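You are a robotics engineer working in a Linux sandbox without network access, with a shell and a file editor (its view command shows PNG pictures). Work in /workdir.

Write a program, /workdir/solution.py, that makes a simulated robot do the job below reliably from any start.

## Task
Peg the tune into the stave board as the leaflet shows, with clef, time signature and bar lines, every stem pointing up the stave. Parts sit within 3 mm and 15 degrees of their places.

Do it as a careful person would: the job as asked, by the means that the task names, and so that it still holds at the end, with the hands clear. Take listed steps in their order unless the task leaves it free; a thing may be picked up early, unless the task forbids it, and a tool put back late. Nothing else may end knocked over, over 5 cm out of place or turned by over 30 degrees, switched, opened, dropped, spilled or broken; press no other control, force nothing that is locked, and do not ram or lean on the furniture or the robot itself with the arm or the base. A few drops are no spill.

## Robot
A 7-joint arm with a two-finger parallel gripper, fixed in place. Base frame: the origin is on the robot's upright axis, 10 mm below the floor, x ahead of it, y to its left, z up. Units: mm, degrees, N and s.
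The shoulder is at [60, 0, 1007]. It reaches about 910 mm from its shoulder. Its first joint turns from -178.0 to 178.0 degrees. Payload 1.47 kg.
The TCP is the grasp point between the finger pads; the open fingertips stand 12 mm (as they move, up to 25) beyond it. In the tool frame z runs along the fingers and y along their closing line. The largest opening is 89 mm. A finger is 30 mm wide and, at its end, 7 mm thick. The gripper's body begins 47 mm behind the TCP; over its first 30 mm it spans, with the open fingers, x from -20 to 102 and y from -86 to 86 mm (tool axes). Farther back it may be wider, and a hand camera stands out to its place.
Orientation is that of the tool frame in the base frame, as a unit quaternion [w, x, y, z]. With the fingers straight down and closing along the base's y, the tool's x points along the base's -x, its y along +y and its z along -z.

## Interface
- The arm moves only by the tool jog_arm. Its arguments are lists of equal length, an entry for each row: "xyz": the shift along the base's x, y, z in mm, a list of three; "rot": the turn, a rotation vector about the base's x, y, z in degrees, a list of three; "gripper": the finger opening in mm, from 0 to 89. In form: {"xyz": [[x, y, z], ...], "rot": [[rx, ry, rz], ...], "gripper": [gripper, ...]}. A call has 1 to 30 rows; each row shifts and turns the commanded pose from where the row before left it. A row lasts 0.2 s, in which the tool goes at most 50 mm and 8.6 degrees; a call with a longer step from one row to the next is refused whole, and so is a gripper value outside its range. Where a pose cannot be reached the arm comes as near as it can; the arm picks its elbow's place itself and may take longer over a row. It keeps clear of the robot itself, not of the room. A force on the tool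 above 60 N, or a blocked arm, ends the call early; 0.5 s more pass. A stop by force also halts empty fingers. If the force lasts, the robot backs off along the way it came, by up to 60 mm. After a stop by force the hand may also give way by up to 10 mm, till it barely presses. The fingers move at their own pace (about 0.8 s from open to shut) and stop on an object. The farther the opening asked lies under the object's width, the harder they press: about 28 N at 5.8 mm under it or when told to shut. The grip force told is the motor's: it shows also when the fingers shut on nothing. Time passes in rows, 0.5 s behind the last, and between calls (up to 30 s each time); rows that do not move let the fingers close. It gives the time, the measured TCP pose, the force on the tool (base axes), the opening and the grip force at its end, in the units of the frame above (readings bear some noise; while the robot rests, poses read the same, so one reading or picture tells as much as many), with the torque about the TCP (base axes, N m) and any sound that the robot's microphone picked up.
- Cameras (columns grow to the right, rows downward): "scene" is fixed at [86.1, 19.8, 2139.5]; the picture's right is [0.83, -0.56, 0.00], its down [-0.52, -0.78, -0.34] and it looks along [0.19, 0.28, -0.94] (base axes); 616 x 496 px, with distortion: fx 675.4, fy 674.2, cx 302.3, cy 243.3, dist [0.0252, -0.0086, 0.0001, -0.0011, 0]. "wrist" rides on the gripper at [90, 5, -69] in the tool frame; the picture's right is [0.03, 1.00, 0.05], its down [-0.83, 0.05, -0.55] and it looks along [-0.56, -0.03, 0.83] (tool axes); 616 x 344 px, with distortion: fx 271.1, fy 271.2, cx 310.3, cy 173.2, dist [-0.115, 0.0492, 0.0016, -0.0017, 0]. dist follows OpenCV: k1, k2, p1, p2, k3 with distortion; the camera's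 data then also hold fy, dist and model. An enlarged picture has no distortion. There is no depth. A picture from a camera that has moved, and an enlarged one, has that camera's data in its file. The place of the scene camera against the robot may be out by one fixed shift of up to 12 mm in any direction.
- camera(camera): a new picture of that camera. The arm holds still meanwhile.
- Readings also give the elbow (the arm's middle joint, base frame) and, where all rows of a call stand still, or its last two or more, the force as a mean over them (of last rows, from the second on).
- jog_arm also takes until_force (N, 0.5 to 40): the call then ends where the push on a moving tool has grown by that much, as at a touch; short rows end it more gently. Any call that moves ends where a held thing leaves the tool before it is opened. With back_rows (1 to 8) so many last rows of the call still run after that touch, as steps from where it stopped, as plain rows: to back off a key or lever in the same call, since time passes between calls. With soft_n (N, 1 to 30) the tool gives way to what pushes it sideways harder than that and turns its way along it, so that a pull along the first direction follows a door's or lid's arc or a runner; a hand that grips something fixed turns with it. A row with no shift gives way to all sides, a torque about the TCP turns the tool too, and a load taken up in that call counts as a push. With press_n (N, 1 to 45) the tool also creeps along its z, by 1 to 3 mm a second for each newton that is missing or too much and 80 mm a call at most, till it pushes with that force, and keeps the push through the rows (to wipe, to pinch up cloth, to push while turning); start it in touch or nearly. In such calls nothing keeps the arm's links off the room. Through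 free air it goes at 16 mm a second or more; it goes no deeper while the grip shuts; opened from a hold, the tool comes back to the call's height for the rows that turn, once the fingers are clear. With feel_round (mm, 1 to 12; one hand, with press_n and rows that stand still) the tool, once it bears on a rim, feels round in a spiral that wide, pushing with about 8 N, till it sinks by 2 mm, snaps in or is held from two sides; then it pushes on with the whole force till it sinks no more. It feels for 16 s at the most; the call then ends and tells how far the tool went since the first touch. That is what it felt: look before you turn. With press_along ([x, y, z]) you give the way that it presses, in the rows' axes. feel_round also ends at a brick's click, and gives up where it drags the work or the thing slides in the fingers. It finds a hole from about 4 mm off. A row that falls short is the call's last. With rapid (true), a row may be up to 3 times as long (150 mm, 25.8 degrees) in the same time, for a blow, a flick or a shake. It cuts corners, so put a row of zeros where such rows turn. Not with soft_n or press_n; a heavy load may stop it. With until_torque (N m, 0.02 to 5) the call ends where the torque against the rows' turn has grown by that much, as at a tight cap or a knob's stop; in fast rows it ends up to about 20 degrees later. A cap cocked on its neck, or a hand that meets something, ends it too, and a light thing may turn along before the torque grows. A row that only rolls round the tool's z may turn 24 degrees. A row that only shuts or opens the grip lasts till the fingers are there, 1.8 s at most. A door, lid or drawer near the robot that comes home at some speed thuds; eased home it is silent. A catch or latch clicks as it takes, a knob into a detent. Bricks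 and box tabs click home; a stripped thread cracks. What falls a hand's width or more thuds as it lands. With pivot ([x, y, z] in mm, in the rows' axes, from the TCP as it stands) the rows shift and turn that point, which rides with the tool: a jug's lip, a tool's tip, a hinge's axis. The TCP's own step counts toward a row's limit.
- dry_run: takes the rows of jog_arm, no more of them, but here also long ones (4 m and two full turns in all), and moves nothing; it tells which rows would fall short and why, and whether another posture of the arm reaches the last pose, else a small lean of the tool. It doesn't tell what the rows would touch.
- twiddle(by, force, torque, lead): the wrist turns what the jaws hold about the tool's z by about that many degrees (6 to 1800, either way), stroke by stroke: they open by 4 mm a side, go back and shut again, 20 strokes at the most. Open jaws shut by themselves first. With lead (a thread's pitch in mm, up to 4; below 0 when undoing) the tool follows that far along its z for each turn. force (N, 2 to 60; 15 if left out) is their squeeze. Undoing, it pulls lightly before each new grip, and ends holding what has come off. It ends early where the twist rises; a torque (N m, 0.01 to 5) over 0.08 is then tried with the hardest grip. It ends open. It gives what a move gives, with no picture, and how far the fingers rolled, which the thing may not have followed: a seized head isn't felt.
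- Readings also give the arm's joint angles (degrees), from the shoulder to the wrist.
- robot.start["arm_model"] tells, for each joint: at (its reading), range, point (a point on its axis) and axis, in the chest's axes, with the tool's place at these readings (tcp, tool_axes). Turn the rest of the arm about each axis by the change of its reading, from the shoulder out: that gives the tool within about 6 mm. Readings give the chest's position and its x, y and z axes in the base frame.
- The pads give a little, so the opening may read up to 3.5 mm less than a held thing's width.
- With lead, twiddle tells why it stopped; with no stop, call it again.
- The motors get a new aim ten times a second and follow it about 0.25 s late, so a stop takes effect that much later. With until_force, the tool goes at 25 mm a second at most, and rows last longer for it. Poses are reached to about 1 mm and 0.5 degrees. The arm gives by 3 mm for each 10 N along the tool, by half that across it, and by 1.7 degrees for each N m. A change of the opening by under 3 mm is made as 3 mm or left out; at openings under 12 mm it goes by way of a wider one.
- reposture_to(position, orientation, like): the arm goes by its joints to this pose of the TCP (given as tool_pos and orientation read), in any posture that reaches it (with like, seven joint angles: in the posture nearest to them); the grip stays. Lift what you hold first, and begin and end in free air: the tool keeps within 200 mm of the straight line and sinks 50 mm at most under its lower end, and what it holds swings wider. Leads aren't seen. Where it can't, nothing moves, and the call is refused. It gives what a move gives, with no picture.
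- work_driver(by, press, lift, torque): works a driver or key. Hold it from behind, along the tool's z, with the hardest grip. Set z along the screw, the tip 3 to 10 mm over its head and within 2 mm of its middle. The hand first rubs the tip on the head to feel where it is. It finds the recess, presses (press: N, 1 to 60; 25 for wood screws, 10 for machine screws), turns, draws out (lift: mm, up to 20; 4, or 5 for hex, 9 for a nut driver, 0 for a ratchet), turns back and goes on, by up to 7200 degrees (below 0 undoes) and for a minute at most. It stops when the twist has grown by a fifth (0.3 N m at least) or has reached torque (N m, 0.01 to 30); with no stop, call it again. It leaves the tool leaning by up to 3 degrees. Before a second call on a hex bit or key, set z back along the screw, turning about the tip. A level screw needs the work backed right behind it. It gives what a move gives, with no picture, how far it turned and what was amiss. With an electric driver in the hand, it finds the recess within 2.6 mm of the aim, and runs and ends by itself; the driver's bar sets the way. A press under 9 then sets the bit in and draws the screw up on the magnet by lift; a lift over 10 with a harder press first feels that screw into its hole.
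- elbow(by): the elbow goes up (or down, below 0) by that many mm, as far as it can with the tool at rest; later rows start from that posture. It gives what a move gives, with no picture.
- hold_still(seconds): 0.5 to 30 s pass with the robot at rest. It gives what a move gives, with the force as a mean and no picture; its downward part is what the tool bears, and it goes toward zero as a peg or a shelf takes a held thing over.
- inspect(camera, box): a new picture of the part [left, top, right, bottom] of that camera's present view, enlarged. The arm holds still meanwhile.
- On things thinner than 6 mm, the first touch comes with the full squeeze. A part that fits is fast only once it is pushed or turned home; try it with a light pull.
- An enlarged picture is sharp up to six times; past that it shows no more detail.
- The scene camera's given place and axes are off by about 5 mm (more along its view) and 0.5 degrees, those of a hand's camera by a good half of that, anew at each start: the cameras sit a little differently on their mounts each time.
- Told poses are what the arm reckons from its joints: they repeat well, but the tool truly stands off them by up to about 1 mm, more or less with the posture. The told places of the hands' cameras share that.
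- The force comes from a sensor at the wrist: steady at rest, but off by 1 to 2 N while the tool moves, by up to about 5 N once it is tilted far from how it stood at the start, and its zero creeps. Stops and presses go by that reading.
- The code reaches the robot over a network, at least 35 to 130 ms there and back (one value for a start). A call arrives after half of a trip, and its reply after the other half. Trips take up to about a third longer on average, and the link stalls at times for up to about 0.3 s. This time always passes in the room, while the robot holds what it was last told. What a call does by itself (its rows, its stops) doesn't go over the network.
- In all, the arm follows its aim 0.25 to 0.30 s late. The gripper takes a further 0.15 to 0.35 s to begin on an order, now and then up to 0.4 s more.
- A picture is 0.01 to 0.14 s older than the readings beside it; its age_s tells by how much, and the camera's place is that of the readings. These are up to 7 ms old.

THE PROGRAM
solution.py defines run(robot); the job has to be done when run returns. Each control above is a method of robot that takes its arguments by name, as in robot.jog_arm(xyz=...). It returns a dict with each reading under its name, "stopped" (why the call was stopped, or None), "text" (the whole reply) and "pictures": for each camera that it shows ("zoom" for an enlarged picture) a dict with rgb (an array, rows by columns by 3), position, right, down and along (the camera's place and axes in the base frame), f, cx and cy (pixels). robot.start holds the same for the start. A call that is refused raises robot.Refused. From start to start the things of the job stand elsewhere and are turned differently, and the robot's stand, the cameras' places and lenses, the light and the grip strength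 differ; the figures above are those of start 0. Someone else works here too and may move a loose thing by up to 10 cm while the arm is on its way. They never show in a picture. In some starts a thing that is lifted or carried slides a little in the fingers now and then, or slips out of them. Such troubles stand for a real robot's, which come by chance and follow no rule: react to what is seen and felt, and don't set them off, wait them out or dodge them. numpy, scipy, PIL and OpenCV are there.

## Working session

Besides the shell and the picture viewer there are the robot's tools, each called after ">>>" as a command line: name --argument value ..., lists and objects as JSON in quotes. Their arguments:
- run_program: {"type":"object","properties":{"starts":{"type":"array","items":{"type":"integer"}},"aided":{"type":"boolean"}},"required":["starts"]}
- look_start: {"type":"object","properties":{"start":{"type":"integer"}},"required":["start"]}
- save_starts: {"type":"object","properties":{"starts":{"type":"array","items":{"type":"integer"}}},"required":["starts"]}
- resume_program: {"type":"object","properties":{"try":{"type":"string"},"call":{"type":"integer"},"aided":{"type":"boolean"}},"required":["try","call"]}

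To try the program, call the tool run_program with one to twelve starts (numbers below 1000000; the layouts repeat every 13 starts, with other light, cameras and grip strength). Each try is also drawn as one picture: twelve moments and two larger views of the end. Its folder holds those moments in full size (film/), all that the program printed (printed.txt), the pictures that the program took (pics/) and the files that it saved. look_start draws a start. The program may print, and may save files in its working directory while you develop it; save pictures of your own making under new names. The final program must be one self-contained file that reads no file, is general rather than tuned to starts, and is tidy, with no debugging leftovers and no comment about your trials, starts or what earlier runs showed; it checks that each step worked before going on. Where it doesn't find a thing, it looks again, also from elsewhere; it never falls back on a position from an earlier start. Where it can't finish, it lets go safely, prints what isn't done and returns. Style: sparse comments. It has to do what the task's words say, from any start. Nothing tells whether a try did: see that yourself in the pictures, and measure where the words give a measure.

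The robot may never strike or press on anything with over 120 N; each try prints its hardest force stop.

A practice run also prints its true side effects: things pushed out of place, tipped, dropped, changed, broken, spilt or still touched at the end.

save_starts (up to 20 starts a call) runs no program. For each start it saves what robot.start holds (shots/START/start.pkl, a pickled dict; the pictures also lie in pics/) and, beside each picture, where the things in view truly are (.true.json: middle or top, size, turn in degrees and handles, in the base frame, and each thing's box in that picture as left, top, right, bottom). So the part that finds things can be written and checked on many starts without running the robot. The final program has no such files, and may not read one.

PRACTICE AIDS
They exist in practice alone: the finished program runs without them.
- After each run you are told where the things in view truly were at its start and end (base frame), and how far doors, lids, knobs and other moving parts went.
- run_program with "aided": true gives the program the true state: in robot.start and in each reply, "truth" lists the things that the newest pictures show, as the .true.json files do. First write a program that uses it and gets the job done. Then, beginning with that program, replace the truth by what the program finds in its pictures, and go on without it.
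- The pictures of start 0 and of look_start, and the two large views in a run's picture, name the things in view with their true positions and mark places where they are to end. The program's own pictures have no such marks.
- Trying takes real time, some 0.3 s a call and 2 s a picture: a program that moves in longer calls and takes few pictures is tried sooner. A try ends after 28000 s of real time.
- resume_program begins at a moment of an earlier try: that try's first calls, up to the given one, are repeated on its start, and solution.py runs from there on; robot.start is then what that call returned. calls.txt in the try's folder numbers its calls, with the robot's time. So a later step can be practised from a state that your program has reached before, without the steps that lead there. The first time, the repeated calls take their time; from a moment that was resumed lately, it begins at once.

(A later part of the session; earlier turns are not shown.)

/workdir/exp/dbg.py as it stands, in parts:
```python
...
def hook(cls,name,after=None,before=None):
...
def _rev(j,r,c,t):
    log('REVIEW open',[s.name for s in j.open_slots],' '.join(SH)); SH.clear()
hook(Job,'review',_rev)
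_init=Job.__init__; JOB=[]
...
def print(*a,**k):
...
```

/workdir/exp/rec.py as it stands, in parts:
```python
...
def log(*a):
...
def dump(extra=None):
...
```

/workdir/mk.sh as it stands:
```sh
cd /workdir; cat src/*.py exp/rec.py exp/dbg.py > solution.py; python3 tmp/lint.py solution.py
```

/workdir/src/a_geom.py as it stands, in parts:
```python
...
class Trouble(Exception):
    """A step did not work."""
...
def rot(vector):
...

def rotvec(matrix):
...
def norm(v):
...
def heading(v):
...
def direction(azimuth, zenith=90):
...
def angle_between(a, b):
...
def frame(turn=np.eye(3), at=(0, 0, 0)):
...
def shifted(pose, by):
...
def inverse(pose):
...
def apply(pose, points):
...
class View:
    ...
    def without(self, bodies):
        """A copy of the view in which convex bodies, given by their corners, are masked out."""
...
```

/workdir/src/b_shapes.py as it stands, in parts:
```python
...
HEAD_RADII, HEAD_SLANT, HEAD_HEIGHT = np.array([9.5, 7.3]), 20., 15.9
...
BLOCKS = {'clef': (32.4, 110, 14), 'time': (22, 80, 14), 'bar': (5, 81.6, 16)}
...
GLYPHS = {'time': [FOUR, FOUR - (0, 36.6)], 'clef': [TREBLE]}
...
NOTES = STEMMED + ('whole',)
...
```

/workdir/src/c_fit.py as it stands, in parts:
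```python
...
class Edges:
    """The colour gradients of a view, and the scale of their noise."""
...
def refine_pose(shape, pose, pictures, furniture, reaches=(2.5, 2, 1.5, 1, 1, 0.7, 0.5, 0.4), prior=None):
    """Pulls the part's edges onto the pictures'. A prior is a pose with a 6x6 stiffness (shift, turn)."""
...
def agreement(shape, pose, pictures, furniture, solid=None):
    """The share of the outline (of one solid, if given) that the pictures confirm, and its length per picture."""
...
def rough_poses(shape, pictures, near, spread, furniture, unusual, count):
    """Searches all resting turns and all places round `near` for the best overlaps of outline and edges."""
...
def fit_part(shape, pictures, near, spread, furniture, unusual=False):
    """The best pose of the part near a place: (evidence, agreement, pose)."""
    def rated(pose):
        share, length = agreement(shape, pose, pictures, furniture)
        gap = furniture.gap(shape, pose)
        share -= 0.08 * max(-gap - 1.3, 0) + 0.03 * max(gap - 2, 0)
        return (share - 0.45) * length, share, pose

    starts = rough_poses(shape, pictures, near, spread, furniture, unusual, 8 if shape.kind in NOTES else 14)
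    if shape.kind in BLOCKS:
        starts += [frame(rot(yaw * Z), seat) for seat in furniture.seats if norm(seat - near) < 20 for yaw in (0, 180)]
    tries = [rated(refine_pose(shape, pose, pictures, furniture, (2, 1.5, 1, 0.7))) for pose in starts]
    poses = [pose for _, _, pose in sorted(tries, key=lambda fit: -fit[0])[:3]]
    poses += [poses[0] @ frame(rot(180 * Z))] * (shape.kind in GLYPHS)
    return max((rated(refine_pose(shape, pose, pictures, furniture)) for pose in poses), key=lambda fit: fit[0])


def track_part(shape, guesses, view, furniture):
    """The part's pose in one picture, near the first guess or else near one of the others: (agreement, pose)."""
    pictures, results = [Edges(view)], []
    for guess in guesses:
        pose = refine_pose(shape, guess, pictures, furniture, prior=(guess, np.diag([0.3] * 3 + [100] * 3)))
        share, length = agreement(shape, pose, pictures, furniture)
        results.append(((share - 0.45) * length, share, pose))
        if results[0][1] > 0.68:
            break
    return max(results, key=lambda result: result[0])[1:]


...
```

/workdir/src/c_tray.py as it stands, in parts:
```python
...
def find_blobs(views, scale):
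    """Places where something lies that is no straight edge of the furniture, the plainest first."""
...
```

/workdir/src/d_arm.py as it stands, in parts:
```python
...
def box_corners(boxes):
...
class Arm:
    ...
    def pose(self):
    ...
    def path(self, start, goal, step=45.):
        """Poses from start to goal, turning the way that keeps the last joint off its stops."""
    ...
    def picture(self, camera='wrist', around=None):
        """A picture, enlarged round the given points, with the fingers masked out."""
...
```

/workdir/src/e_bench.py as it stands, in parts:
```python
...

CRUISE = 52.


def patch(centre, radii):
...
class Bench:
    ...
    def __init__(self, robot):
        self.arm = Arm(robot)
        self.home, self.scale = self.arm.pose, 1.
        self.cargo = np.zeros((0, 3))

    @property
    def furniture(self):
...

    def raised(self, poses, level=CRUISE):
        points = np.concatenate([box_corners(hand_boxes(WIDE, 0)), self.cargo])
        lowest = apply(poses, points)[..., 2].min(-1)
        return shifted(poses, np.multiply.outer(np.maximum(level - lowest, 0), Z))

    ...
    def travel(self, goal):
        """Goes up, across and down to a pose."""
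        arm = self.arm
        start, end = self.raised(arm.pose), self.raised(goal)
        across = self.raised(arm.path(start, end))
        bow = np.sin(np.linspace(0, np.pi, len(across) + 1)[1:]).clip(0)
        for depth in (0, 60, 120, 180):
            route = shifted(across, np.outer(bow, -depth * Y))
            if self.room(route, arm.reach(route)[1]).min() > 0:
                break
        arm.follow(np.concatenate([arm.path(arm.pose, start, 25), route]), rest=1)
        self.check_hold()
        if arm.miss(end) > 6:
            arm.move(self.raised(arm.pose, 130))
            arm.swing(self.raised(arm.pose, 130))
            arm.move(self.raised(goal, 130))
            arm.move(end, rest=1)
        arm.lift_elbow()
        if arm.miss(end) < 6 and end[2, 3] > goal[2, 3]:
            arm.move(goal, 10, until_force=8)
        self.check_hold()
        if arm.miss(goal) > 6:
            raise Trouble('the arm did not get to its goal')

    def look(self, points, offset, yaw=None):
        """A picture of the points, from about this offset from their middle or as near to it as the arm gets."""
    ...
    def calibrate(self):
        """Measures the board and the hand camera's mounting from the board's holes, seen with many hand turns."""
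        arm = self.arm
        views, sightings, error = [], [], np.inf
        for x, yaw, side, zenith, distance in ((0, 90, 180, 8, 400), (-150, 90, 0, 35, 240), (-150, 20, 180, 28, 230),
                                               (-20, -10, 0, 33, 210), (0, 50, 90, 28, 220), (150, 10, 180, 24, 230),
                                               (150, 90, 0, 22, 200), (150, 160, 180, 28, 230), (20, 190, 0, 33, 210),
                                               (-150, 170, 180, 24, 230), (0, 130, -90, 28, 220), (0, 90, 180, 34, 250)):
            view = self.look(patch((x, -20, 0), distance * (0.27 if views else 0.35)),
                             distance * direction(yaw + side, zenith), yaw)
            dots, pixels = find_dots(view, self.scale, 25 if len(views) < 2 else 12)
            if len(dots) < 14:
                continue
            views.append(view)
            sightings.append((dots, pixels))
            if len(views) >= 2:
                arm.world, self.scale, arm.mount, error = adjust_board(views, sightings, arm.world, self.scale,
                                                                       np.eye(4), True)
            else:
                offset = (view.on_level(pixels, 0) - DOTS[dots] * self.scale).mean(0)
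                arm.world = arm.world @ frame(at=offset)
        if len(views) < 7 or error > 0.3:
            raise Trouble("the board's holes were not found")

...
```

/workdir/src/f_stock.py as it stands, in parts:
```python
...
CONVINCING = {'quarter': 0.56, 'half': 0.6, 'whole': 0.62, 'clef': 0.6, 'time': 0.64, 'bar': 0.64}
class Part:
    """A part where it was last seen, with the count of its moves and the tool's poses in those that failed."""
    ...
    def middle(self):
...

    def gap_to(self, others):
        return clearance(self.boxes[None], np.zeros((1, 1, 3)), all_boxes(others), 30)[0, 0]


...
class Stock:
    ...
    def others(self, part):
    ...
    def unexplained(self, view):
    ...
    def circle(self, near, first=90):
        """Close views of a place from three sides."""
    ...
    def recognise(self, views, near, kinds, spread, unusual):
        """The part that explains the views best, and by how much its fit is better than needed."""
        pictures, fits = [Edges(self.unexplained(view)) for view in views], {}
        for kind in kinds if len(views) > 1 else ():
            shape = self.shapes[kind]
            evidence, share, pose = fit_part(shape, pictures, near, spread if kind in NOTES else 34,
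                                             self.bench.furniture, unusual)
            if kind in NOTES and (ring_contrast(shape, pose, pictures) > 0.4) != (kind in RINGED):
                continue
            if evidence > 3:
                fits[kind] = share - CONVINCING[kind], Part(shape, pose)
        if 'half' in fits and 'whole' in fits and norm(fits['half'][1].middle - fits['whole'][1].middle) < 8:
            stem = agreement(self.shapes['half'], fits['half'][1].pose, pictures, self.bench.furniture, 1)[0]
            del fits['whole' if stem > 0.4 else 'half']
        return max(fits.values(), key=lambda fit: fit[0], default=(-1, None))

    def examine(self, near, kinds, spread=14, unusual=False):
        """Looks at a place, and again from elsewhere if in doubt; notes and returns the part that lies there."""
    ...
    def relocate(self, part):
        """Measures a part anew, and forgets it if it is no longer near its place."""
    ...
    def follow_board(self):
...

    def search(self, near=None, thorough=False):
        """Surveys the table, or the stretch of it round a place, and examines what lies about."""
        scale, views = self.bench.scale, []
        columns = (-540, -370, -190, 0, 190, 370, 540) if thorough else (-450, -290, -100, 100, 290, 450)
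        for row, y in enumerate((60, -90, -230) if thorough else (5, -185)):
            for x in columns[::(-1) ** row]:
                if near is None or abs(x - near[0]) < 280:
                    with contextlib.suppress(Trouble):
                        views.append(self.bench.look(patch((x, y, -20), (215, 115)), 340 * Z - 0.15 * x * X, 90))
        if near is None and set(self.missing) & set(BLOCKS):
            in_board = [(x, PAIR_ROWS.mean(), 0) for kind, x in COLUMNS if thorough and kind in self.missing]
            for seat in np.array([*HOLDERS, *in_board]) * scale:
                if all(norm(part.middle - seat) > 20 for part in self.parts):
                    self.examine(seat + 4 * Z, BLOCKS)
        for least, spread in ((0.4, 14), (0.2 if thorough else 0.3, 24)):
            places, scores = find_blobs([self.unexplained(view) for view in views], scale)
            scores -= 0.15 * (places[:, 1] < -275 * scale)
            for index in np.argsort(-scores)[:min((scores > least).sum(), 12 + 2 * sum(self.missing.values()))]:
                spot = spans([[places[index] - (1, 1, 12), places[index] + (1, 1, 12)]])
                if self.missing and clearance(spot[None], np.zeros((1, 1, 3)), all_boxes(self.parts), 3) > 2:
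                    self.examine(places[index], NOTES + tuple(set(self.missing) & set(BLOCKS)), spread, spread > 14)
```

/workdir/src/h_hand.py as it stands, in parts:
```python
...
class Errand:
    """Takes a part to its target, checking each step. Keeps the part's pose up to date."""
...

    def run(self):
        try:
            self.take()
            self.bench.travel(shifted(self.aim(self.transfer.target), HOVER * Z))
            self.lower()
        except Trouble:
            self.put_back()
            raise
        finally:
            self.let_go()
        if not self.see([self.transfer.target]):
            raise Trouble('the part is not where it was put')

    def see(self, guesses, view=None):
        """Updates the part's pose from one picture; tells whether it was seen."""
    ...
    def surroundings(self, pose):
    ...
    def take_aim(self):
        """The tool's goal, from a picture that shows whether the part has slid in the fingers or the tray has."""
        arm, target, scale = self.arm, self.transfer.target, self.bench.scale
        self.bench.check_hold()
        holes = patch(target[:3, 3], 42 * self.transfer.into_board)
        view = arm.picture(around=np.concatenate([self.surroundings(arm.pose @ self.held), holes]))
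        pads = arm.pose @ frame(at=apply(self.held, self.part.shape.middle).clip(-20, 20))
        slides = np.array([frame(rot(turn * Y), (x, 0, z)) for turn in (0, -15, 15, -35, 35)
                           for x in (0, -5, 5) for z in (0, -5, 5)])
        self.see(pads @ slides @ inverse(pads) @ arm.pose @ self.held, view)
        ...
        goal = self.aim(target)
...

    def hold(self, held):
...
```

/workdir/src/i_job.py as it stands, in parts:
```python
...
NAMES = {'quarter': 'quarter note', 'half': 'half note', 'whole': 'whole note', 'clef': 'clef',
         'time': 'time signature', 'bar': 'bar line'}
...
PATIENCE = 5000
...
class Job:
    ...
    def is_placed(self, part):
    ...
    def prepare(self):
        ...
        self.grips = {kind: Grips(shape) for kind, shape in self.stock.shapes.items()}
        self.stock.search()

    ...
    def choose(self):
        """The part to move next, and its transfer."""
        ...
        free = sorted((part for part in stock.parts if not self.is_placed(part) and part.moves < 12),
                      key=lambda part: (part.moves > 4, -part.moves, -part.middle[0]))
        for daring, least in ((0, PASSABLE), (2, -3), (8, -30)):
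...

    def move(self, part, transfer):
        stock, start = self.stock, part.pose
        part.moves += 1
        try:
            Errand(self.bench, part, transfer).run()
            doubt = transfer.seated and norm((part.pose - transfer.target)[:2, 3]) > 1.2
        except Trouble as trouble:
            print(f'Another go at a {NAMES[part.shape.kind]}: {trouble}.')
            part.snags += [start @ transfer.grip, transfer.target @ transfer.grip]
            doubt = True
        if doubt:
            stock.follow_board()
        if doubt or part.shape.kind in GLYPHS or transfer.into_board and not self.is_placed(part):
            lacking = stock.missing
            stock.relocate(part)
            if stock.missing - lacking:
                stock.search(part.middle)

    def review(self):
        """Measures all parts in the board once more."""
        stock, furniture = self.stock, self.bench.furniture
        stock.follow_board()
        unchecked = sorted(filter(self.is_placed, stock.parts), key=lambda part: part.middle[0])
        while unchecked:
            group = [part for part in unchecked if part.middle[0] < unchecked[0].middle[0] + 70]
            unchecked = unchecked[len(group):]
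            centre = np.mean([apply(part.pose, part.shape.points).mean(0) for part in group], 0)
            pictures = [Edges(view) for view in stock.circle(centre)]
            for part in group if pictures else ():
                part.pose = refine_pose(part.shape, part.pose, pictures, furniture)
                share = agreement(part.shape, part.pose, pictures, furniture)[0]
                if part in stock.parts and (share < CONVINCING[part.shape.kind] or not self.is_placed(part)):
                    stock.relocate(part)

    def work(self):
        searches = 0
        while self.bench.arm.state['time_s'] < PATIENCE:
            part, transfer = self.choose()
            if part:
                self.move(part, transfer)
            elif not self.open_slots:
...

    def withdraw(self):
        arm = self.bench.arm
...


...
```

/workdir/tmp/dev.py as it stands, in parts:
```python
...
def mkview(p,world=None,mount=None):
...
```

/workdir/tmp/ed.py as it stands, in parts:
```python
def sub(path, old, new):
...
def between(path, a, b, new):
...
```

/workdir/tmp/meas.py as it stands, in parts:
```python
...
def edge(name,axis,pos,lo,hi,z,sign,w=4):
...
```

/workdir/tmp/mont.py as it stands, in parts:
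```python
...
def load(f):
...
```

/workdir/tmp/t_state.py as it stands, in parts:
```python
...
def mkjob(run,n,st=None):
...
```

```bash
cd /workdir && cat > tmp/odd.py <<'EOF'
import re,sys,glob
for f in sorted(glob.glob(f'/workdir/runs/{sys.argv[1]}*/log.txt')):
    if len(sys.argv)>2 and f.split('/')[-2].split('start')[1] not in sys.argv[2:]: continue
    T=open(f).read().split('CHOOSE ')
    print('==',f.split('/')[-2],len(T)-1,'exams',T[0].count(' exam '),'none',T[0].count('-> None'),'repo',open(f).read().count(' repo '),re.findall('searched.*',T[0])[:1],re.findall('END.*',T[-1]))
    for t in T[1:]:
        L=t.split('\n'); m=re.search(r' m(-?\d+\.\d) ',L[0])
        if 'TROUBLE' in t or 'missing {\'' in t or 'heard' in t or (m and float(m[1])<1) or 'Error' in t:
            print(L[0])
            for l in L[1:]:
                if re.search(r'TROUBLE|!!T|exam.*-> [^N]|searched|heard|Error|Stopped|REVIEW open \[\'',l): print('   ',l.strip().replace('  ',' ')[:130])
EOF
python3 tmp/odd.py 014 0 1 3 6 9 12
```

```text
== 014_start0 31 exams 17 none 1 repo 1 ['searched () {} missing {} t 312.4'] ['END calls 768 pics 221 t 1452.8 cpu 200 real 1666 rss 435']
#392 t772 open8 ha(-97,-251,-21) t180 y-73 u-86 mv0 LAY m3.7 w14.2 phi-59 -9>59 sh1.4 x-72,-139 2s
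    see #407 0.19 [0. 0. 0.] [0 0 0] gap 21.2 !!T:ha [ 3.8 -0.6 -3.9] dt-22
    TROUBLE run #407 the part is not where it was put
    exam #419 [ -79 -139  3] ha+0.03 ha+0.18 -> ha(-75,-139,1) t90 y178 u-180 ok 7s
#605 t1184 open3 qu(334,-179,-1) t90 y-2 u146 mv1 LAY m6.6 w17.3 phi-130 5>4 sh0.0 x326,-180 3s
    see #609 0.36 [0. 0. 0.] [0 0 0] gap 24.0 !!T:qu [-0.6 6.3 -9. ] dt0
    TROUBLE take #609 the part has moved
    exam #623 [ 334 -179  -1] qu+0.23 -> qu(334,-176,1) t90 y-1 u-180 ok 3s
== 014_start1 24 exams 17 none 1 repo 1 ['searched () {} missing {} t 346.6'] ['END calls 633 pics 181 t 1159.1 cpu 115 real 1320 rss 445']
#494 t914 open3 qu(-37,-252,-20) t90 y-38 u149 mv0 LAY m4.7 w17.1 phi-130 8>4 sh0.0 x-321,-144 3s
    see #512 0.22 [0. 0. 0.] [0 0 0] gap 23.9 !!T:qu [ -0.9 -8.8 -10. ] dt0
    TROUBLE run #512 the part is not where it was put
    exam #524 [-329 -144  0] qu+0.21 -> qu(-329,-150,1) t90 y179 u-180 ok 3s
== 014_start12 24 exams 18 none 2 repo 1 ['searched () {} missing {} t 379.0'] ['END calls 645 pics 193 t 1247.3 cpu 152 real 1416 rss 448']
#362 t707 open8 ha(-414,39,-20) t90 y110 u167 mv0 LAY m0.1 w15.6 phi-100 19>22 sh0.0 x333,-187 1s
#483 t954 open3 qu(439,82,-21) t180 y-41 u29 mv0 LAY m2.0 w3.0 phi0 19>-54 sh0.0 x108,-147 1s
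    see #501 0.43 [0. 0. 0.] [0 0 0] gap 12.2 !!T:qu [ 5.2 -1.1 -2.2] dt-22
    TROUBLE run #501 the part is not where it was put
    exam #513 [ 102 -147  2] qu+0.17 -> qu(105,-149,-0) t90 y163 u132 ok 3s
#513 t1006 open3 qu(105,-149,-0) t90 y163 u132 mv1 LAY m6.6 w17.7 phi-130 -8>4 sh0.0 x333,-184 2s
    see #529 0.14 [0. 0. 0.] [0 0 0] gap 25.0 !!T:qu [ 0.4 8.3 -9.7] dt0
    TROUBLE run #529 the part is not where it was put
    exam #541 [ 342 -185  0] qu+0.18 -> qu(342,-179,1) t90 y-0 u-180 ok 3s
== 014_start3 31 exams 18 none 2 repo 1 ['searched () {} missing {} t 380.2'] ['END calls 840 pics 243 t 1664.8 cpu 195 real 1920 rss 444']
#178 t380 open16 wh(-344,-93,-1) t1 y61 u85 mv0 SEAT m10.3 w13.7 phi-69 0>0 sh0.0 x205,-23 1s
    see #181 0.08 [0. 0. 0.] [0 0 0] gap 20.8 !!T:wh [-14.3 -63.3 -6.2] dt89
    TROUBLE take #181 the part has moved
    exam #214 [-360 -152 -12] wh+0.08 -> wh(-361,-152,-12) t89 y85 u116 ok 3s
    searched (array([-344.13, -93.15,  -1.45]),) {} missing {} t 443.4
#553 t1111 open5 qu(-349,-221,-2) t17 y112 u-104 mv0 SEAT m9.7 w13.7 phi-69 -17>0 sh0.0 x-131,-23 4s
    see #556 0.15 [0. 0. 0.] [0 0 0] gap 21.2 !!T:qu [-1.9 14.2 2. ] dt73
    TROUBLE take #556 the part has moved
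    exam #570 [-349 -221  -5] qu+0.13 -> qu(-351,-201,-11) t90 y113 u180 ok 3s
#747 t1496 open1 ha(-408,-178,-19) t91 y-127 u149 mv0 LAY m6.4 w16.2 phi-120 -1>4 sh0.0 x-317,-142 5s
    see #764 0.17 [0. 0. 0.] [0 0 0] gap 23.2 !!T:ha [ 1.5 -8.6 -9.8] dt0
    TROUBLE run #764 the part is not where it was put
    exam #776 [-325 -143  0] ha+0.12 -> ha(-324,-148,1) t90 y179 u-179 ok 3s
== 014_start6 27 exams 20 none 4 repo 0 ['searched () {} missing {} t 411.2'] ['END calls 761 pics 224 t 1420.6 cpu 193 real 1622 rss 454']
#493 t938 open4 qu(159,-265,-20) t89 y-115 u-17 mv0 LAY m0.9 w16.4 phi-110 -11>-10 sh0.0 x334,-147 5s
#569 t1092 open2 ti(-386,-227,-12) t1 y43 u176 mv0 SEAT m9.9 w79.0 phi90 0>0 sh0.0 x-205,4 3s
    TROUBLE run #589 the part is not where it was put
    exam #601 [-206  5  7] ti+0.16 -> ti(-206,5,7) t0 y-0 u159 ok 2s
#601 t1147 open1 qu(123,-97,-11) t89 y98 u-17 mv0 LAY m-1.4 w3.0 phi-36 -2>-1 sh0.0 x-334,-187 5s
    TROUBLE travel #609 the part has left the fingers
    exam #641 [ -52 -122 -12] qu+0.18 -> qu(-52,-116,-12) t180 y-99 u-157 ok 3s
    searched (array([-142.27, -151.94,  60.4 ]),) {} missing {} t 1217.5
#641 t1218 open1 qu(-52,-116,-12) t180 y-99 u-157 mv0 LAY m2.2 w3.0 phi180 -20>54 sh0.0 x13,-178 2s
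    see #658 0.20 [0. 0. 0.] [0 0 0] gap 12.1 !!T:qu [-5.5 1.1 -2. ] dt-22
    TROUBLE run #658 the part is not where it was put
    exam #670 [ 20 -178  2] qu+0.20 -> qu(17,-176,-1) t90 y-16 u132 ok 3s
#670 t1267 open1 qu(17,-176,-1) t90 y-16 u132 mv1 LAY m5.1 w18.3 phi-140 -4>-15 sh2.9 x-334,-150 3s
    see #687 0.29 [0. 0. 0.] [0 0 0] gap 25.1 !!T:qu [ -1.1 -7.4 -10.4] dt0
    TROUBLE run #687 the part is not where it was put
    exam #699 [-343 -150  0] qu+0.19 -> qu(-344,-154,1) t91 y179 u-180 ok 3s
== 014_start9 27 exams 23 none 7 repo 1 ['searched () {} missing {} t 514.5'] ['END calls 730 pics 219 t 1501.2 cpu 258 real 1766 rss 477']
#503 t1051 open5 qu(-350,-197,-2) t20 y81 u-100 mv0 SEAT m9.6 w13.5 phi-69 -19>0 sh0.0 x-100,-23 3s
    see #506 0.08 [0. 0. 0.] [0 0 0] gap 20.7 !!T:qu [-6. -4.3 -6.8] dt70
    TROUBLE take #506 the part has moved
    exam #526 [-350 -197  -5] qu+0.02 qu+0.02 qu+0.18 qu+0.18 -> qu(-365,-216,-11) t89 y-138 u-28 ok 13s
#601 t1254 open2 qu(289,-250,-19) t90 y-107 u-17 mv0 LAY m0.4 w15.3 phi-109 -5>-5 sh0.0 x-313,-175 10s
```

```bash
cd /workdir && sed -n '/^def find_dots/,$p' src/c_tray.py; python3 - <<'EOF'
import json,glob
for s in (0,13,26,1300,10):
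    f=sorted(glob.glob(f'/workdir/shots/{s}/**/*scene*.true.json',recursive=True))[0]
    T=json.load(open(f)); T=T if isinstance(T,list) else T.get('things',T)
    print(s,[(t['name'][0],int(t['centre'][0]),int(t['centre'][1]),int(t['tilt'])) for t in T][:6])
EOF
```

```text
def find_dots(view, scale, reach):
    """Indices and pixels of the board's holes in a view whose pose is right to within `reach`."""
    step = 0.4
    xs, ys = np.arange(-280, 280, step), np.arange(-90, 70, step)
    pixels = view.project(grid(xs, ys, 0) * scale)
    radius = np.hypot(*np.mgrid[-12:13, -12:13]) * step
    kernel = np.clip((radius - 3) / 0.6 + 0.5, 0, 1).astype(np.float32)
    plan = cv2.copyMakeBorder(sample(view.grey, pixels), 12, 12, 12, 12, cv2.BORDER_REPLICATE)
    strength = cv2.matchTemplate(plan, kernel, cv2.TM_CCOEFF)
    likeness = cv2.matchTemplate(plan, kernel, cv2.TM_CCOEFF_NORMED)
    usable = cv2.erode(view.shows(pixels).astype(np.uint8), disc(13), borderValue=0) > 0
    rows, columns = np.nonzero((strength == cv2.dilate(strength, disc(8))) & (likeness > 0.62)
                               & (strength > 35) & usable)
    if len(rows) < 8:
        return np.zeros(0, int), np.zeros((0, 2))

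    def peak(before, after):
        return 0.5 * (before - after) / np.minimum(before + after - 2 * strength[rows, columns], -1e-6)

    found = np.column_stack([xs[columns] + step * peak(strength[rows, columns - 1], strength[rows, columns + 1]),
                             ys[rows] + step * peak(strength[rows - 1, columns], strength[rows + 1, columns]),
                             0. * rows])
    offsets = found[:, None] - DOTS
    near = offsets[norm(offsets) < reach]
    if not len(near):
        return np.zeros(0, int), np.zeros((0, 2))
    shift = near[np.exp(-norm(near[:, None] - near) ** 2 / 12).sum(1).argmax()]
    which, dots = np.nonzero(norm(offsets - shift) < 3.5)
    return dots, view.project(found[which] * scale)


def adjust_board(views, sightings, world, scale, mount, free_mount):
    """Fits the board's pose, the kit's size and the camera's mounting error to the holes seen."""
    def unpack(p):
        return (world @ frame(rot(p[3] * Z), p[:3]), scale * (1 + p[4] / 100),
                mount @ frame(rot(p[8:11]), p[5:8]))

    def residuals(p):
        new_world, new_scale, new_mount = unpack(p)
        slack = p[11:].reshape(-1, 3)
        out = []
        for view, (dots, pixels), play in zip(views, sightings, slack):
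            view.pose = shifted(inverse(new_world) @ view.told @ new_mount, play)
            out.append((view.project(DOTS[dots] * new_scale) - pixels).ravel() / 0.3)
        spread = np.repeat([3, 0.4], 3) * (1 if free_mount else 0.01)
        return np.concatenate(out + [slack.ravel() / 0.25, p[5:11] / spread, p[4:5] / 3])

    result = least_squares(residuals, np.zeros(11 + 3 * len(views)), loss='soft_l1', f_scale=2)
    world, scale, mount = unpack(result.x)
    for view in views:
        view.pose = inverse(world) @ view.told @ mount
    return world, scale, mount, 0.3 * np.median(np.abs(result.fun))


def find_blobs(views, scale):
    """Places where something lies that is no straight edge of the furniture, the plainest first."""
    step = 2.
    points = grid(np.arange(-640, 640, step), np.arange(-340, 150, step), MAT_TOP + 8)
    points[(np.abs(points) < np.array(FURNITURE[-1][2]) * scale)[..., :2].all(-1), 2] = 7
    maps = np.full((len(views) + 1,) + points.shape[:2], -1, np.float32)
    for view, scores in zip(views, maps):
        pixels = view.project(points)
        seen = view.shows(pixels)
        if not seen.any():
            continue
        window = ndimage.find_objects(seen.astype(int))[0]
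        plan = np.where(seen[..., None], sample(blur(view.log, 1.2), pixels), np.nan)[window]
        oddness = []
        for axis in (0, 1):
            padded = np.pad(plan, [(24 * (axis == k),) * 2 for k in range(3)], constant_values=np.nan)
            around = np.sort(np.lib.stride_tricks.sliding_window_view(padded, 49, axis)[..., ::2])
            median = np.take_along_axis(around, np.isfinite(around).sum(-1, keepdims=True) // 2, -1)[..., 0]
            oddness.append(np.nan_to_num(np.abs(plan - median).mean(2)))
        odd = np.minimum(np.minimum(*oddness), 0.45) / 0.45
        scores[window] = np.where(seen[window], cv2.dilate(blur(odd, 2.5), disc(2)), -1)
    second, best = np.sort(maps, 0)[-2:]
    scores = blur(np.where(second < 0, 0.6 * best, np.sqrt(np.abs(best * second))).clip(0), 1.5)
    peaks = (scores == cv2.dilate(scores, disc(8))) & (scores > 0.08)
    order = np.argsort(-scores[peaks])
    return points[peaks][order], scores[peaks][order]
0 [('q', 118, 586, 1), ('q', -13, 672, 90), ('q', 283, 369, 90), ('q', 146, 491, 90), ('h', 547, 294, 90), ('h', 214, 430, 180)]
13 [('q', 118, 586, 1), ('q', -14, 672, 90), ('q', 276, 361, 90), ('q', 147, 493, 90), ('h', 552, 295, 90), ('h', 220, 423, 90)]
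26 [('q', 118, 586, 1), ('q', -11, 678, 90), ('q', 292, 371, 90), ('q', 148, 492, 90), ('h', 549, 296, 90), ('h', 220, 429, 180)]
1300 [('q', 118, 586, 1), ('q', -6, 675, 90), ('q', 284, 371, 90), ('q', 147, 491, 90), ('h', 551, 298, 90), ('h', 228, 428, 97)]
10 [('q', 8, 521, 90), ('q', -31, 592, 90), ('q', 236, 345, 90), ('q', 93, 642, 3), ('h', 502, 108, 90), ('q', 271, 289, 90)]
```

```bash
cd /workdir && cp -r src tmp/src_v014 && cat > tmp/e.py <<'EOF'
exec(open('/workdir/tmp/ed.py').read())
sub('src/e_bench.py',"CRUISE = 52.\n","CRUISE, HEADROOM, LANE = 52., 12., -100.\n")
sub('src/e_bench.py',"        self.cargo = np.zeros((0, 3))\n\n    @property","        self.cargo, self.skyline = np.zeros((0, 3)), HEAD_HEIGHT\n\n    @property")
sub('src/e_bench.py','''    def raised(self, poses, level=CRUISE):
''','''    def raised(self, poses, level=0):
        """The poses, lifted till the hand and what it holds pass over all parts."""
        level = max(level, self.skyline + HEADROOM, 0 if len(self.cargo) else CRUISE)
''')
sub('src/e_bench.py','''        """Goes up, across and down to a pose."""''','''        """Goes up, across and down to a pose. A part is carried well back from the table's edge."""''')
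sub('src/e_bench.py','''        bow = np.sin(''','''        if len(self.cargo):
            ramp = 18 * np.minimum(np.arange(len(across)) + 1, np.arange(len(across))[::-1])
            outside = LANE * self.scale - apply(across, self.cargo)[..., 1].mean(1)
            across = shifted(across, np.outer(np.clip(outside, 0, ramp), Y))
        bow = np.sin(''')
sub('src/e_bench.py',"np.concatenate([arm.path(arm.pose, start, 25), route])","np.concatenate([arm.path(arm.pose, start, 25), [start], route])")
sub('src/c_fit.py',"results[0][1] > 0.68","results[0][1] > 0.6")
between('src/h_hand.py',"        view = arm.picture(around=np.concatenate(","        dots, pixels = find_dots",'''        expected, middle = arm.pose @ self.held, self.part.shape.middle
        view = arm.picture(around=np.concatenate([self.surroundings(expected), holes]))
        pads = arm.pose @ frame(at=apply(self.held, middle).clip(-20, 20))
        slides = np.array([frame(rot(turn * Y), (x, 0, z)) for turn in (0, -15, 15, -35, 35)
                           for x in (0, -5, 5) for z in (0, -5, 5)])
        self.see(pads @ slides @ inverse(pads) @ expected, view)
        slide = inverse(expected) @ self.part.pose
        if norm(apply(slide, middle) - middle) > 1.4 or norm(rotvec(slide[:3, :3])) > 7:
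            self.hold(self.held @ slide)
''')
between('src/f_stock.py',"    def search(self","        for least, spread",'''    def search(self, thorough=False):
        """Surveys the table and examines what lies about."""
        scale, views = self.bench.scale, []
        columns = (-540, -370, -190, 0, 190, 370, 540) if thorough else (-450, -290, -100, 100, 290, 450)
        for row, y in enumerate((60, -90, -230) if thorough else (5, -185)):
            for x in columns[::(-1) ** row]:
                with contextlib.suppress(Trouble):
                    views.append(self.bench.look(patch((x, y, -20), (215, 115)), 340 * Z - 0.15 * x * X, 90))
        for seat in self.bench.furniture.seats:
            vacant = all(norm(part.middle - seat) > 20 for part in self.parts)
            if vacant and set(self.missing) & set(BLOCKS) and (thorough or seat[2] < 0):
                self.examine(seat + 4 * Z, BLOCKS)
''')
sub('src/i_job.py',"stock.search(part.middle)","stock.search()")
EOF
python3 tmp/e.py; cat > tmp/t_blob.py <<'EOF'
exec(open('/workdir/tmp/t_state.py').read().split("if __name__")[0])
for run in sys.argv[1:]:
    E=pickle.load(open(f'runs/{run}/extra.pkl','rb')); j=mkjob(run,E['states'][0][0])
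    ps=[p for p in pickle.load(open(f'runs/{run}/pics.pkl','rb')) if p['tag']=='search'][:12]
    for p in ps: p['rgb']=cv2.imdecode(p['png'],1)
    views=[mkview(p) for p in ps]; allp=list(j.stock.parts); out=[]
    for p in allp:
        if p.shape.kind in NOTES: continue
        j.stock.parts=[q for q in allp if q is not p]
        pl,sc=find_blobs([j.stock.unexplained(v) for v in views],j.bench.scale); sc-=.15*(pl[:,1]<-275*j.bench.scale); o=np.argsort(-sc); pl,sc=pl[o],sc[o]
        d=norm((pl-p.middle)[:,:2]); loc=apply(inverse(p.pose),pl); k=np.flatnonzero((np.abs(loc[:,0])<p.shape.size[0]/2+10)&(np.abs(loc[:,1])<p.shape.size[1]/2+10))[:2]
        out.append(p.shape.kind[0]+' '+','.join('#%d %.2f d%.0f'%(i,sc[i],d[i]) for i in k))
    print(run,' | '.join(out))
EOF
python3 tmp/t_blob.py 014_start3 014_start6 014_start9 014_start10 014_start12
```

```text
014_start3 b #47 0.19 d37 | b #54 0.18 d35 | b #0 0.60 d24,#1 0.44 d34 | c #0 0.90 d40,#1 0.81 d39 | t #0 0.89 d4,#1 0.89 d22
014_start6 b #12 0.30 d45,#76 0.19 d38 | b #8 0.35 d32,#80 0.17 d32 | c #0 0.89 d46,#1 0.74 d57 | b #0 0.63 d5,#1 0.62 d42 | t #0 0.87 d29,#1 0.87 d4
014_start9 b #65 0.16 d37,#66 0.16 d36 | b #65 0.16 d35,#68 0.15 d31 | c #0 0.91 d42,#1 0.67 d52 | t #0 0.87 d26,#1 0.87 d6 | b #3 0.36 d34
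014_start10 b #36 0.17 d37 | b #61 0.14 d33 | c #0 0.87 d43,#1 0.66 d51 | b #2 0.40 d37 | t #0 0.83 d1
014_start12 b #15 0.31 d39 | b  | c #0 0.86 d46,#1 0.79 d47 | b  | t #0 0.83 d13,#1 0.82 d36
```

```bash
cd /workdir && cat > tmp/t_rough.py <<'EOF'
exec(open('/workdir/tmp/t_state.py').read().split("if __name__")[0])
rng=np.random.default_rng(0)
def rims(f):
    out=[]
    for lo,hi in f.corners[1:]:
        for z in (lo[2],hi[2]):
            c=np.array([(lo[0],lo[1],z),(hi[0],lo[1],z),(hi[0],hi[1],z),(lo[0],hi[1],z)])
            for a,b in zip(c,np.roll(c,1,0)):
                for t in np.linspace(0,1,5)[:-1]:
                    p,q=a+(b-a)*t,a+(b-a)*(t+.25)
                    out.append(box_corners([[np.minimum(p,q)-.9,np.maximum(p,q)+.9]]))
    return out
for run in sys.argv[1:]:
    E=pickle.load(open(f'runs/{run}/extra.pkl','rb')); j=mkjob(run,E['states'][0][0]); F=j.bench.furniture; F.seats=F.seats[:0]; RM=rims(F)
    ps=pickle.load(open(f'runs/{run}/pics.pkl','rb')); allp=list(j.stock.parts); out=[]
    for i,p in enumerate(ps):
        if p['n']>E['states'][0][0] or 'fit' not in p or p['fit'][0] in NOTES: continue
        part=min(allp,key=lambda q:norm(q.pose[:3,3]-p['fit'][1][:3,3])); j.stock.parts=[q for q in allp if q is not part]
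        sel=ps[i-2:i+1]
        for q in sel: q['rgb']=cv2.imdecode(q['png'],1)
        vs=[j.stock.unexplained(mkview(q)) for q in sel]; pics=[Edges(v) for v in vs]; pics2=[Edges(v.without(RM)) for v in vs]
        near=apply(part.pose,np.array([rng.uniform(-5,5),rng.choice([-38,38]),0])); near[2]=-12
        r=[]
        for P in (pics,pics2):
            st=rough_poses(part.shape,P,near,50,F,False,14)
            fits=[refine_pose(part.shape,s,pics,F,(2,1.5,1,.7)) for s in st]
            good=[k for k,f in enumerate(fits) if norm(apply(f,part.shape.middle)-part.middle)<2 and f[:3,2]@part.pose[:3,2]>.95]
            r.append(str(good[0]) if good else '-')
        out.append(part.shape.kind[0]+':'+'/'.join(r))
    print(run,' '.join(out))
EOF
(python3 tmp/t_rough.py 014_start0 014_start3 014_start6 > tmp/o2.txt &) ; python3 tmp/t_rough.py 014_start9 014_start10 014_start12 014_start1; cat tmp/o2.txt
```

```text
014_start9 b:5/3 b:0/0 c:1/3 t:2/2 b:1/1
014_start10 b:1/1 b:7/1 c:0/2 b:0/1 t:1/3
014_start12 b:-/0 b:2/1 c:0/2 b:0/1 t:0/0
014_start1 b:3/1 b:4/- c:3/3 b:0/0 t:1/1
014_start0 b:-/4 b:5/1 c:0/0 b:4/4 t:0/0
014_start3 b:2/1 b:3/1 b:0/3 c:0/0 t:0/0
014_start6 b:2/0 b:1/1 c:0/1 b:6/1 t:0/3
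```

```bash
cd /workdir && cat > tmp/e.py <<'EOF'
exec(open('/workdir/tmp/ed.py').read())
sub('src/c_fit.py',"8 if shape.kind in NOTES else 14","18 if shape.kind == 'bar' else 8")
sub('src/f_stock.py',"spread if kind in NOTES else 34,","spread if kind in NOTES else 1.5 * spread + 18,")
sub('src/f_stock.py','''    def gap_to(self''','''    @property
    def leans(self):
        """Whether it is a note that balances on its peg and its stem."""
        return self.shape.kind in NOTES and 0.7 < self.pose[2, 2] < 0.99

    def gap_to(self''')
sub('src/i_job.py',"(part.moves > 4, -part.moves, -part.middle[0])","(part.moves > 4, -part.moves, not part.leans, -part.middle[0])")
between('src/i_job.py',"    def move(self, part, transfer):","    def withdraw",'''    def move(self, part, transfer):
        """Makes a transfer and finds out where the part is then; tells whether it was let go at its target."""
        stock, start = self.stock, part.pose
        part.moves += 1
        self.bench.skyline = max([HEAD_HEIGHT] + [other.top for other in stock.others(part)])
        try:
            seen, done = Errand(self.bench, part, transfer).run(), True
        except Trouble as trouble:
            print(f'Another go at a {NAMES[part.shape.kind]}: {trouble}.')
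            seen = done = False
        if not seen:
            part.snags += [start @ transfer.grip, transfer.target @ transfer.grip]
        if not done or transfer.seated and (not seen or norm((part.pose - transfer.target)[:2, 3]) > 1):
            stock.follow_board()
            seen = False
        if not seen or part.shape.kind in GLYPHS or transfer.into_board and not self.is_placed(part):
            lacking = stock.missing
            stock.relocate(part)
            if stock.missing - lacking:
                stock.search()
        return done

    def work(self):
        failures = searches = 0
        while self.bench.arm.state['time_s'] < PATIENCE:
            part, transfer = self.choose()
            if part:
                failures = 0 if self.move(part, transfer) else failures + 1
                if failures % 4 == 2:
                    self.stock.review()
                    self.stock.search()
                continue
            self.stock.review()
            if not self.open_slots:
                return
            if not self.choose()[0]:
                if searches == 3:
                    raise Trouble('a part is missing or cannot be grasped')
                self.stock.search(thorough=searches % 2 == 0)
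                searches += 1
        raise Trouble('too many attempts have failed')

''')
sub('src/f_stock.py','''    @property
    def hulls(self):''','''    @property
    def top(self):
        return apply(self.pose, self.shape.vertices)[:, 2].max()

    @property
    def hulls(self):''')
sub('src/f_stock.py','''    def search(self, thorough=False):
        """Surveys the table and examines what lies about."""
''','''    def review(self):
        """Measures all parts once more, neighbours together."""
        self.follow_board()
        furniture = self.bench.furniture
        unchecked = sorted(self.parts, key=lambda part: part.middle[0])
        while unchecked:
            group = [part for part in unchecked if norm(part.middle - unchecked[0].middle) < 72]
            unchecked = [part for part in unchecked if part not in group]
            centre = np.mean([apply(part.pose, part.shape.points).mean(0) for part in group], 0)
            pictures = [Edges(view) for view in self.circle(centre)]
            for part in group if pictures else ():
                part.pose = refine_pose(part.shape, part.pose, pictures, furniture)
                share = agreement(part.shape, part.pose, pictures, furniture)[0]
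                if part in self.parts and share < max(CONVINCING[part.shape.kind], 0.62):
                    self.relocate(part)

    def search(self, thorough=False):
        """If parts are missing, surveys the table and examines what lies about."""
        if not self.missing:
            return
''')
sub('src/h_hand.py','''    def run(self):
''','''    def run(self):
        """Tells whether the part was seen at its target afterwards."""
''')
sub('src/h_hand.py','''        if not self.see([self.transfer.target]):
            raise Trouble('the part is not where it was put')
''','''        return self.see([self.transfer.target])
''')
sub('exp/dbg.py',"log('REVIEW open',[s.name for s in j.open_slots]","log('REVIEW open',[s.name for s in JOB[0].open_slots][:3]")
sub('exp/dbg.py',"hook(Job,'review',_rev)","hook(Stock,'review',_rev)")
EOF
python3 tmp/e.py; sh mk.sh; cat > tmp/t_mc.py <<'EOF'
exec(open('/workdir/tmp/t_state.py').read().split("if __name__")[0])
from scipy.spatial import ConvexHull
rng=np.random.default_rng(int(sys.argv[2]))
run=sys.argv[1]; j=mkjob(run,9999); F=j.bench.furniture; allp=list(j.stock.parts)
def com(sh):
    v=[ConvexHull(s.vertices).volume for s in sh.solids]; return np.average([s.vertices.mean(0) for s in sh.solids],0,v)
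def heights(P):
    ins=((F.corners[:,0,:2]<P[:,None,:2])&(P[:,None,:2]<F.corners[:,1,:2])).all(2); return np.where(ins,F.corners[:,1,2],-99).max(1)
def settle(sh,R,xy):
    c=com(sh); P=np.concatenate([sh.points[::2],sh.vertices])-c
    def h(R): Q=P@R.T+(*xy,0); return (heights(Q)-Q[:,2]).max()
    z=h(R)
    for st in [4]*200+[1.5]*200+[.5]*150:
        R2=rot(direction(rng.uniform(0,360))*st*rng.uniform(.3,1))@R; z2=h(R2)
        if z-2<z2<z: R,z=R2,z2
    return frame(R,np.array([*xy,z])-R@c)
kinds=sys.argv[4].split(',')
for it in range(int(sys.argv[3])):
    kind=kinds[it%len(kinds)]; cand=[p for p in allp if p.shape.kind==kind]; old=cand[rng.integers(len(cand))]; sh=old.shape
    keep=[Part(p.shape,p.pose) for p in allp if p is not old]
    for _ in range(20):
        xy=(rng.uniform(-420,420),rng.uniform(-255,40)); p=Part(sh,settle(sh,Rotation.random(random_state=rng.integers(1e9)).as_matrix(),xy))
        if p.gap_to(keep)>0: break
    j.stock.parts=keep+[p]; out=[]; d='%s(%.0f,%.0f,%.0f) t%.0f u%.0f ydir%.0f'%(kind,*p.middle,angle_between(p.pose[:3,2],Z),heading(p.pose[2,:3]),heading(p.pose[:3,1])); p0=p.pose
    for i in range(14):
        q,t=j.choose()
        if not q: break
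        out.append('%s%.1f'%('B' if t.into_board else 'S' if t.seated else 'L',t.merit)); q.pose=t.target; q.moves+=1
        if not t.seated: q.pose=settle(sh,t.target[:3,:3],apply(t.target,com(sh))[:2])
    print('FAIL' if j.open_slots else 'ok',d,*out,flush=True)
    if j.open_slots: pickle.dump((run,kind,p0,old.pose),open('tmp/mcfail.pkl','ab'))
EOF
rm -f tmp/mcfail.pkl; (nice -n 19 python3 tmp/t_mc.py 014_start1 1 160 quarter,bar,whole,time,half,clef,quarter,bar > tmp/mc1.txt 2>&1 &); sleep 45; cat tmp/mc1.txt
```

```text
lint ok
ok quarter(379,-213,-13) t100 u75 ydir-97 L1.3 S4.6 B9.3
FAIL bar(-392,-40,-22) t117 u-179 ydir-99 L2.8 L5.9 L5.9 L5.9 L5.9 L5.9 L5.9 L5.9 L5.9 L5.9 L5.9 L5.9
ok whole(-383,5,-16) t113 u109 ydir-110 L6.3 B4.5
ok time(-100,-203,-5) t160 u-46 ydir-46 L3.2 B4.0
ok half(-322,-17,-1) t2 u85 ydir9 B9.1
FAIL clef(201,-187,-1) t180 u-39 ydir-110 L5.5 S7.3 S10.4 S10.4 S10.4 S10.4 S10.4 S10.4 S10.4 S10.4 S10.4 S10.4
ok quarter(158,-244,-21) t90 u128 ydir142 L2.7 S4.7 B9.0
FAIL bar(106,-101,-9) t147 u-173 ydir139
ok quarter(354,-78,-12) t180 u-87 ydir135 L0.9 L9.8 B5.8
FAIL bar(270,-128,-6) t92 u16 ydir-86
```

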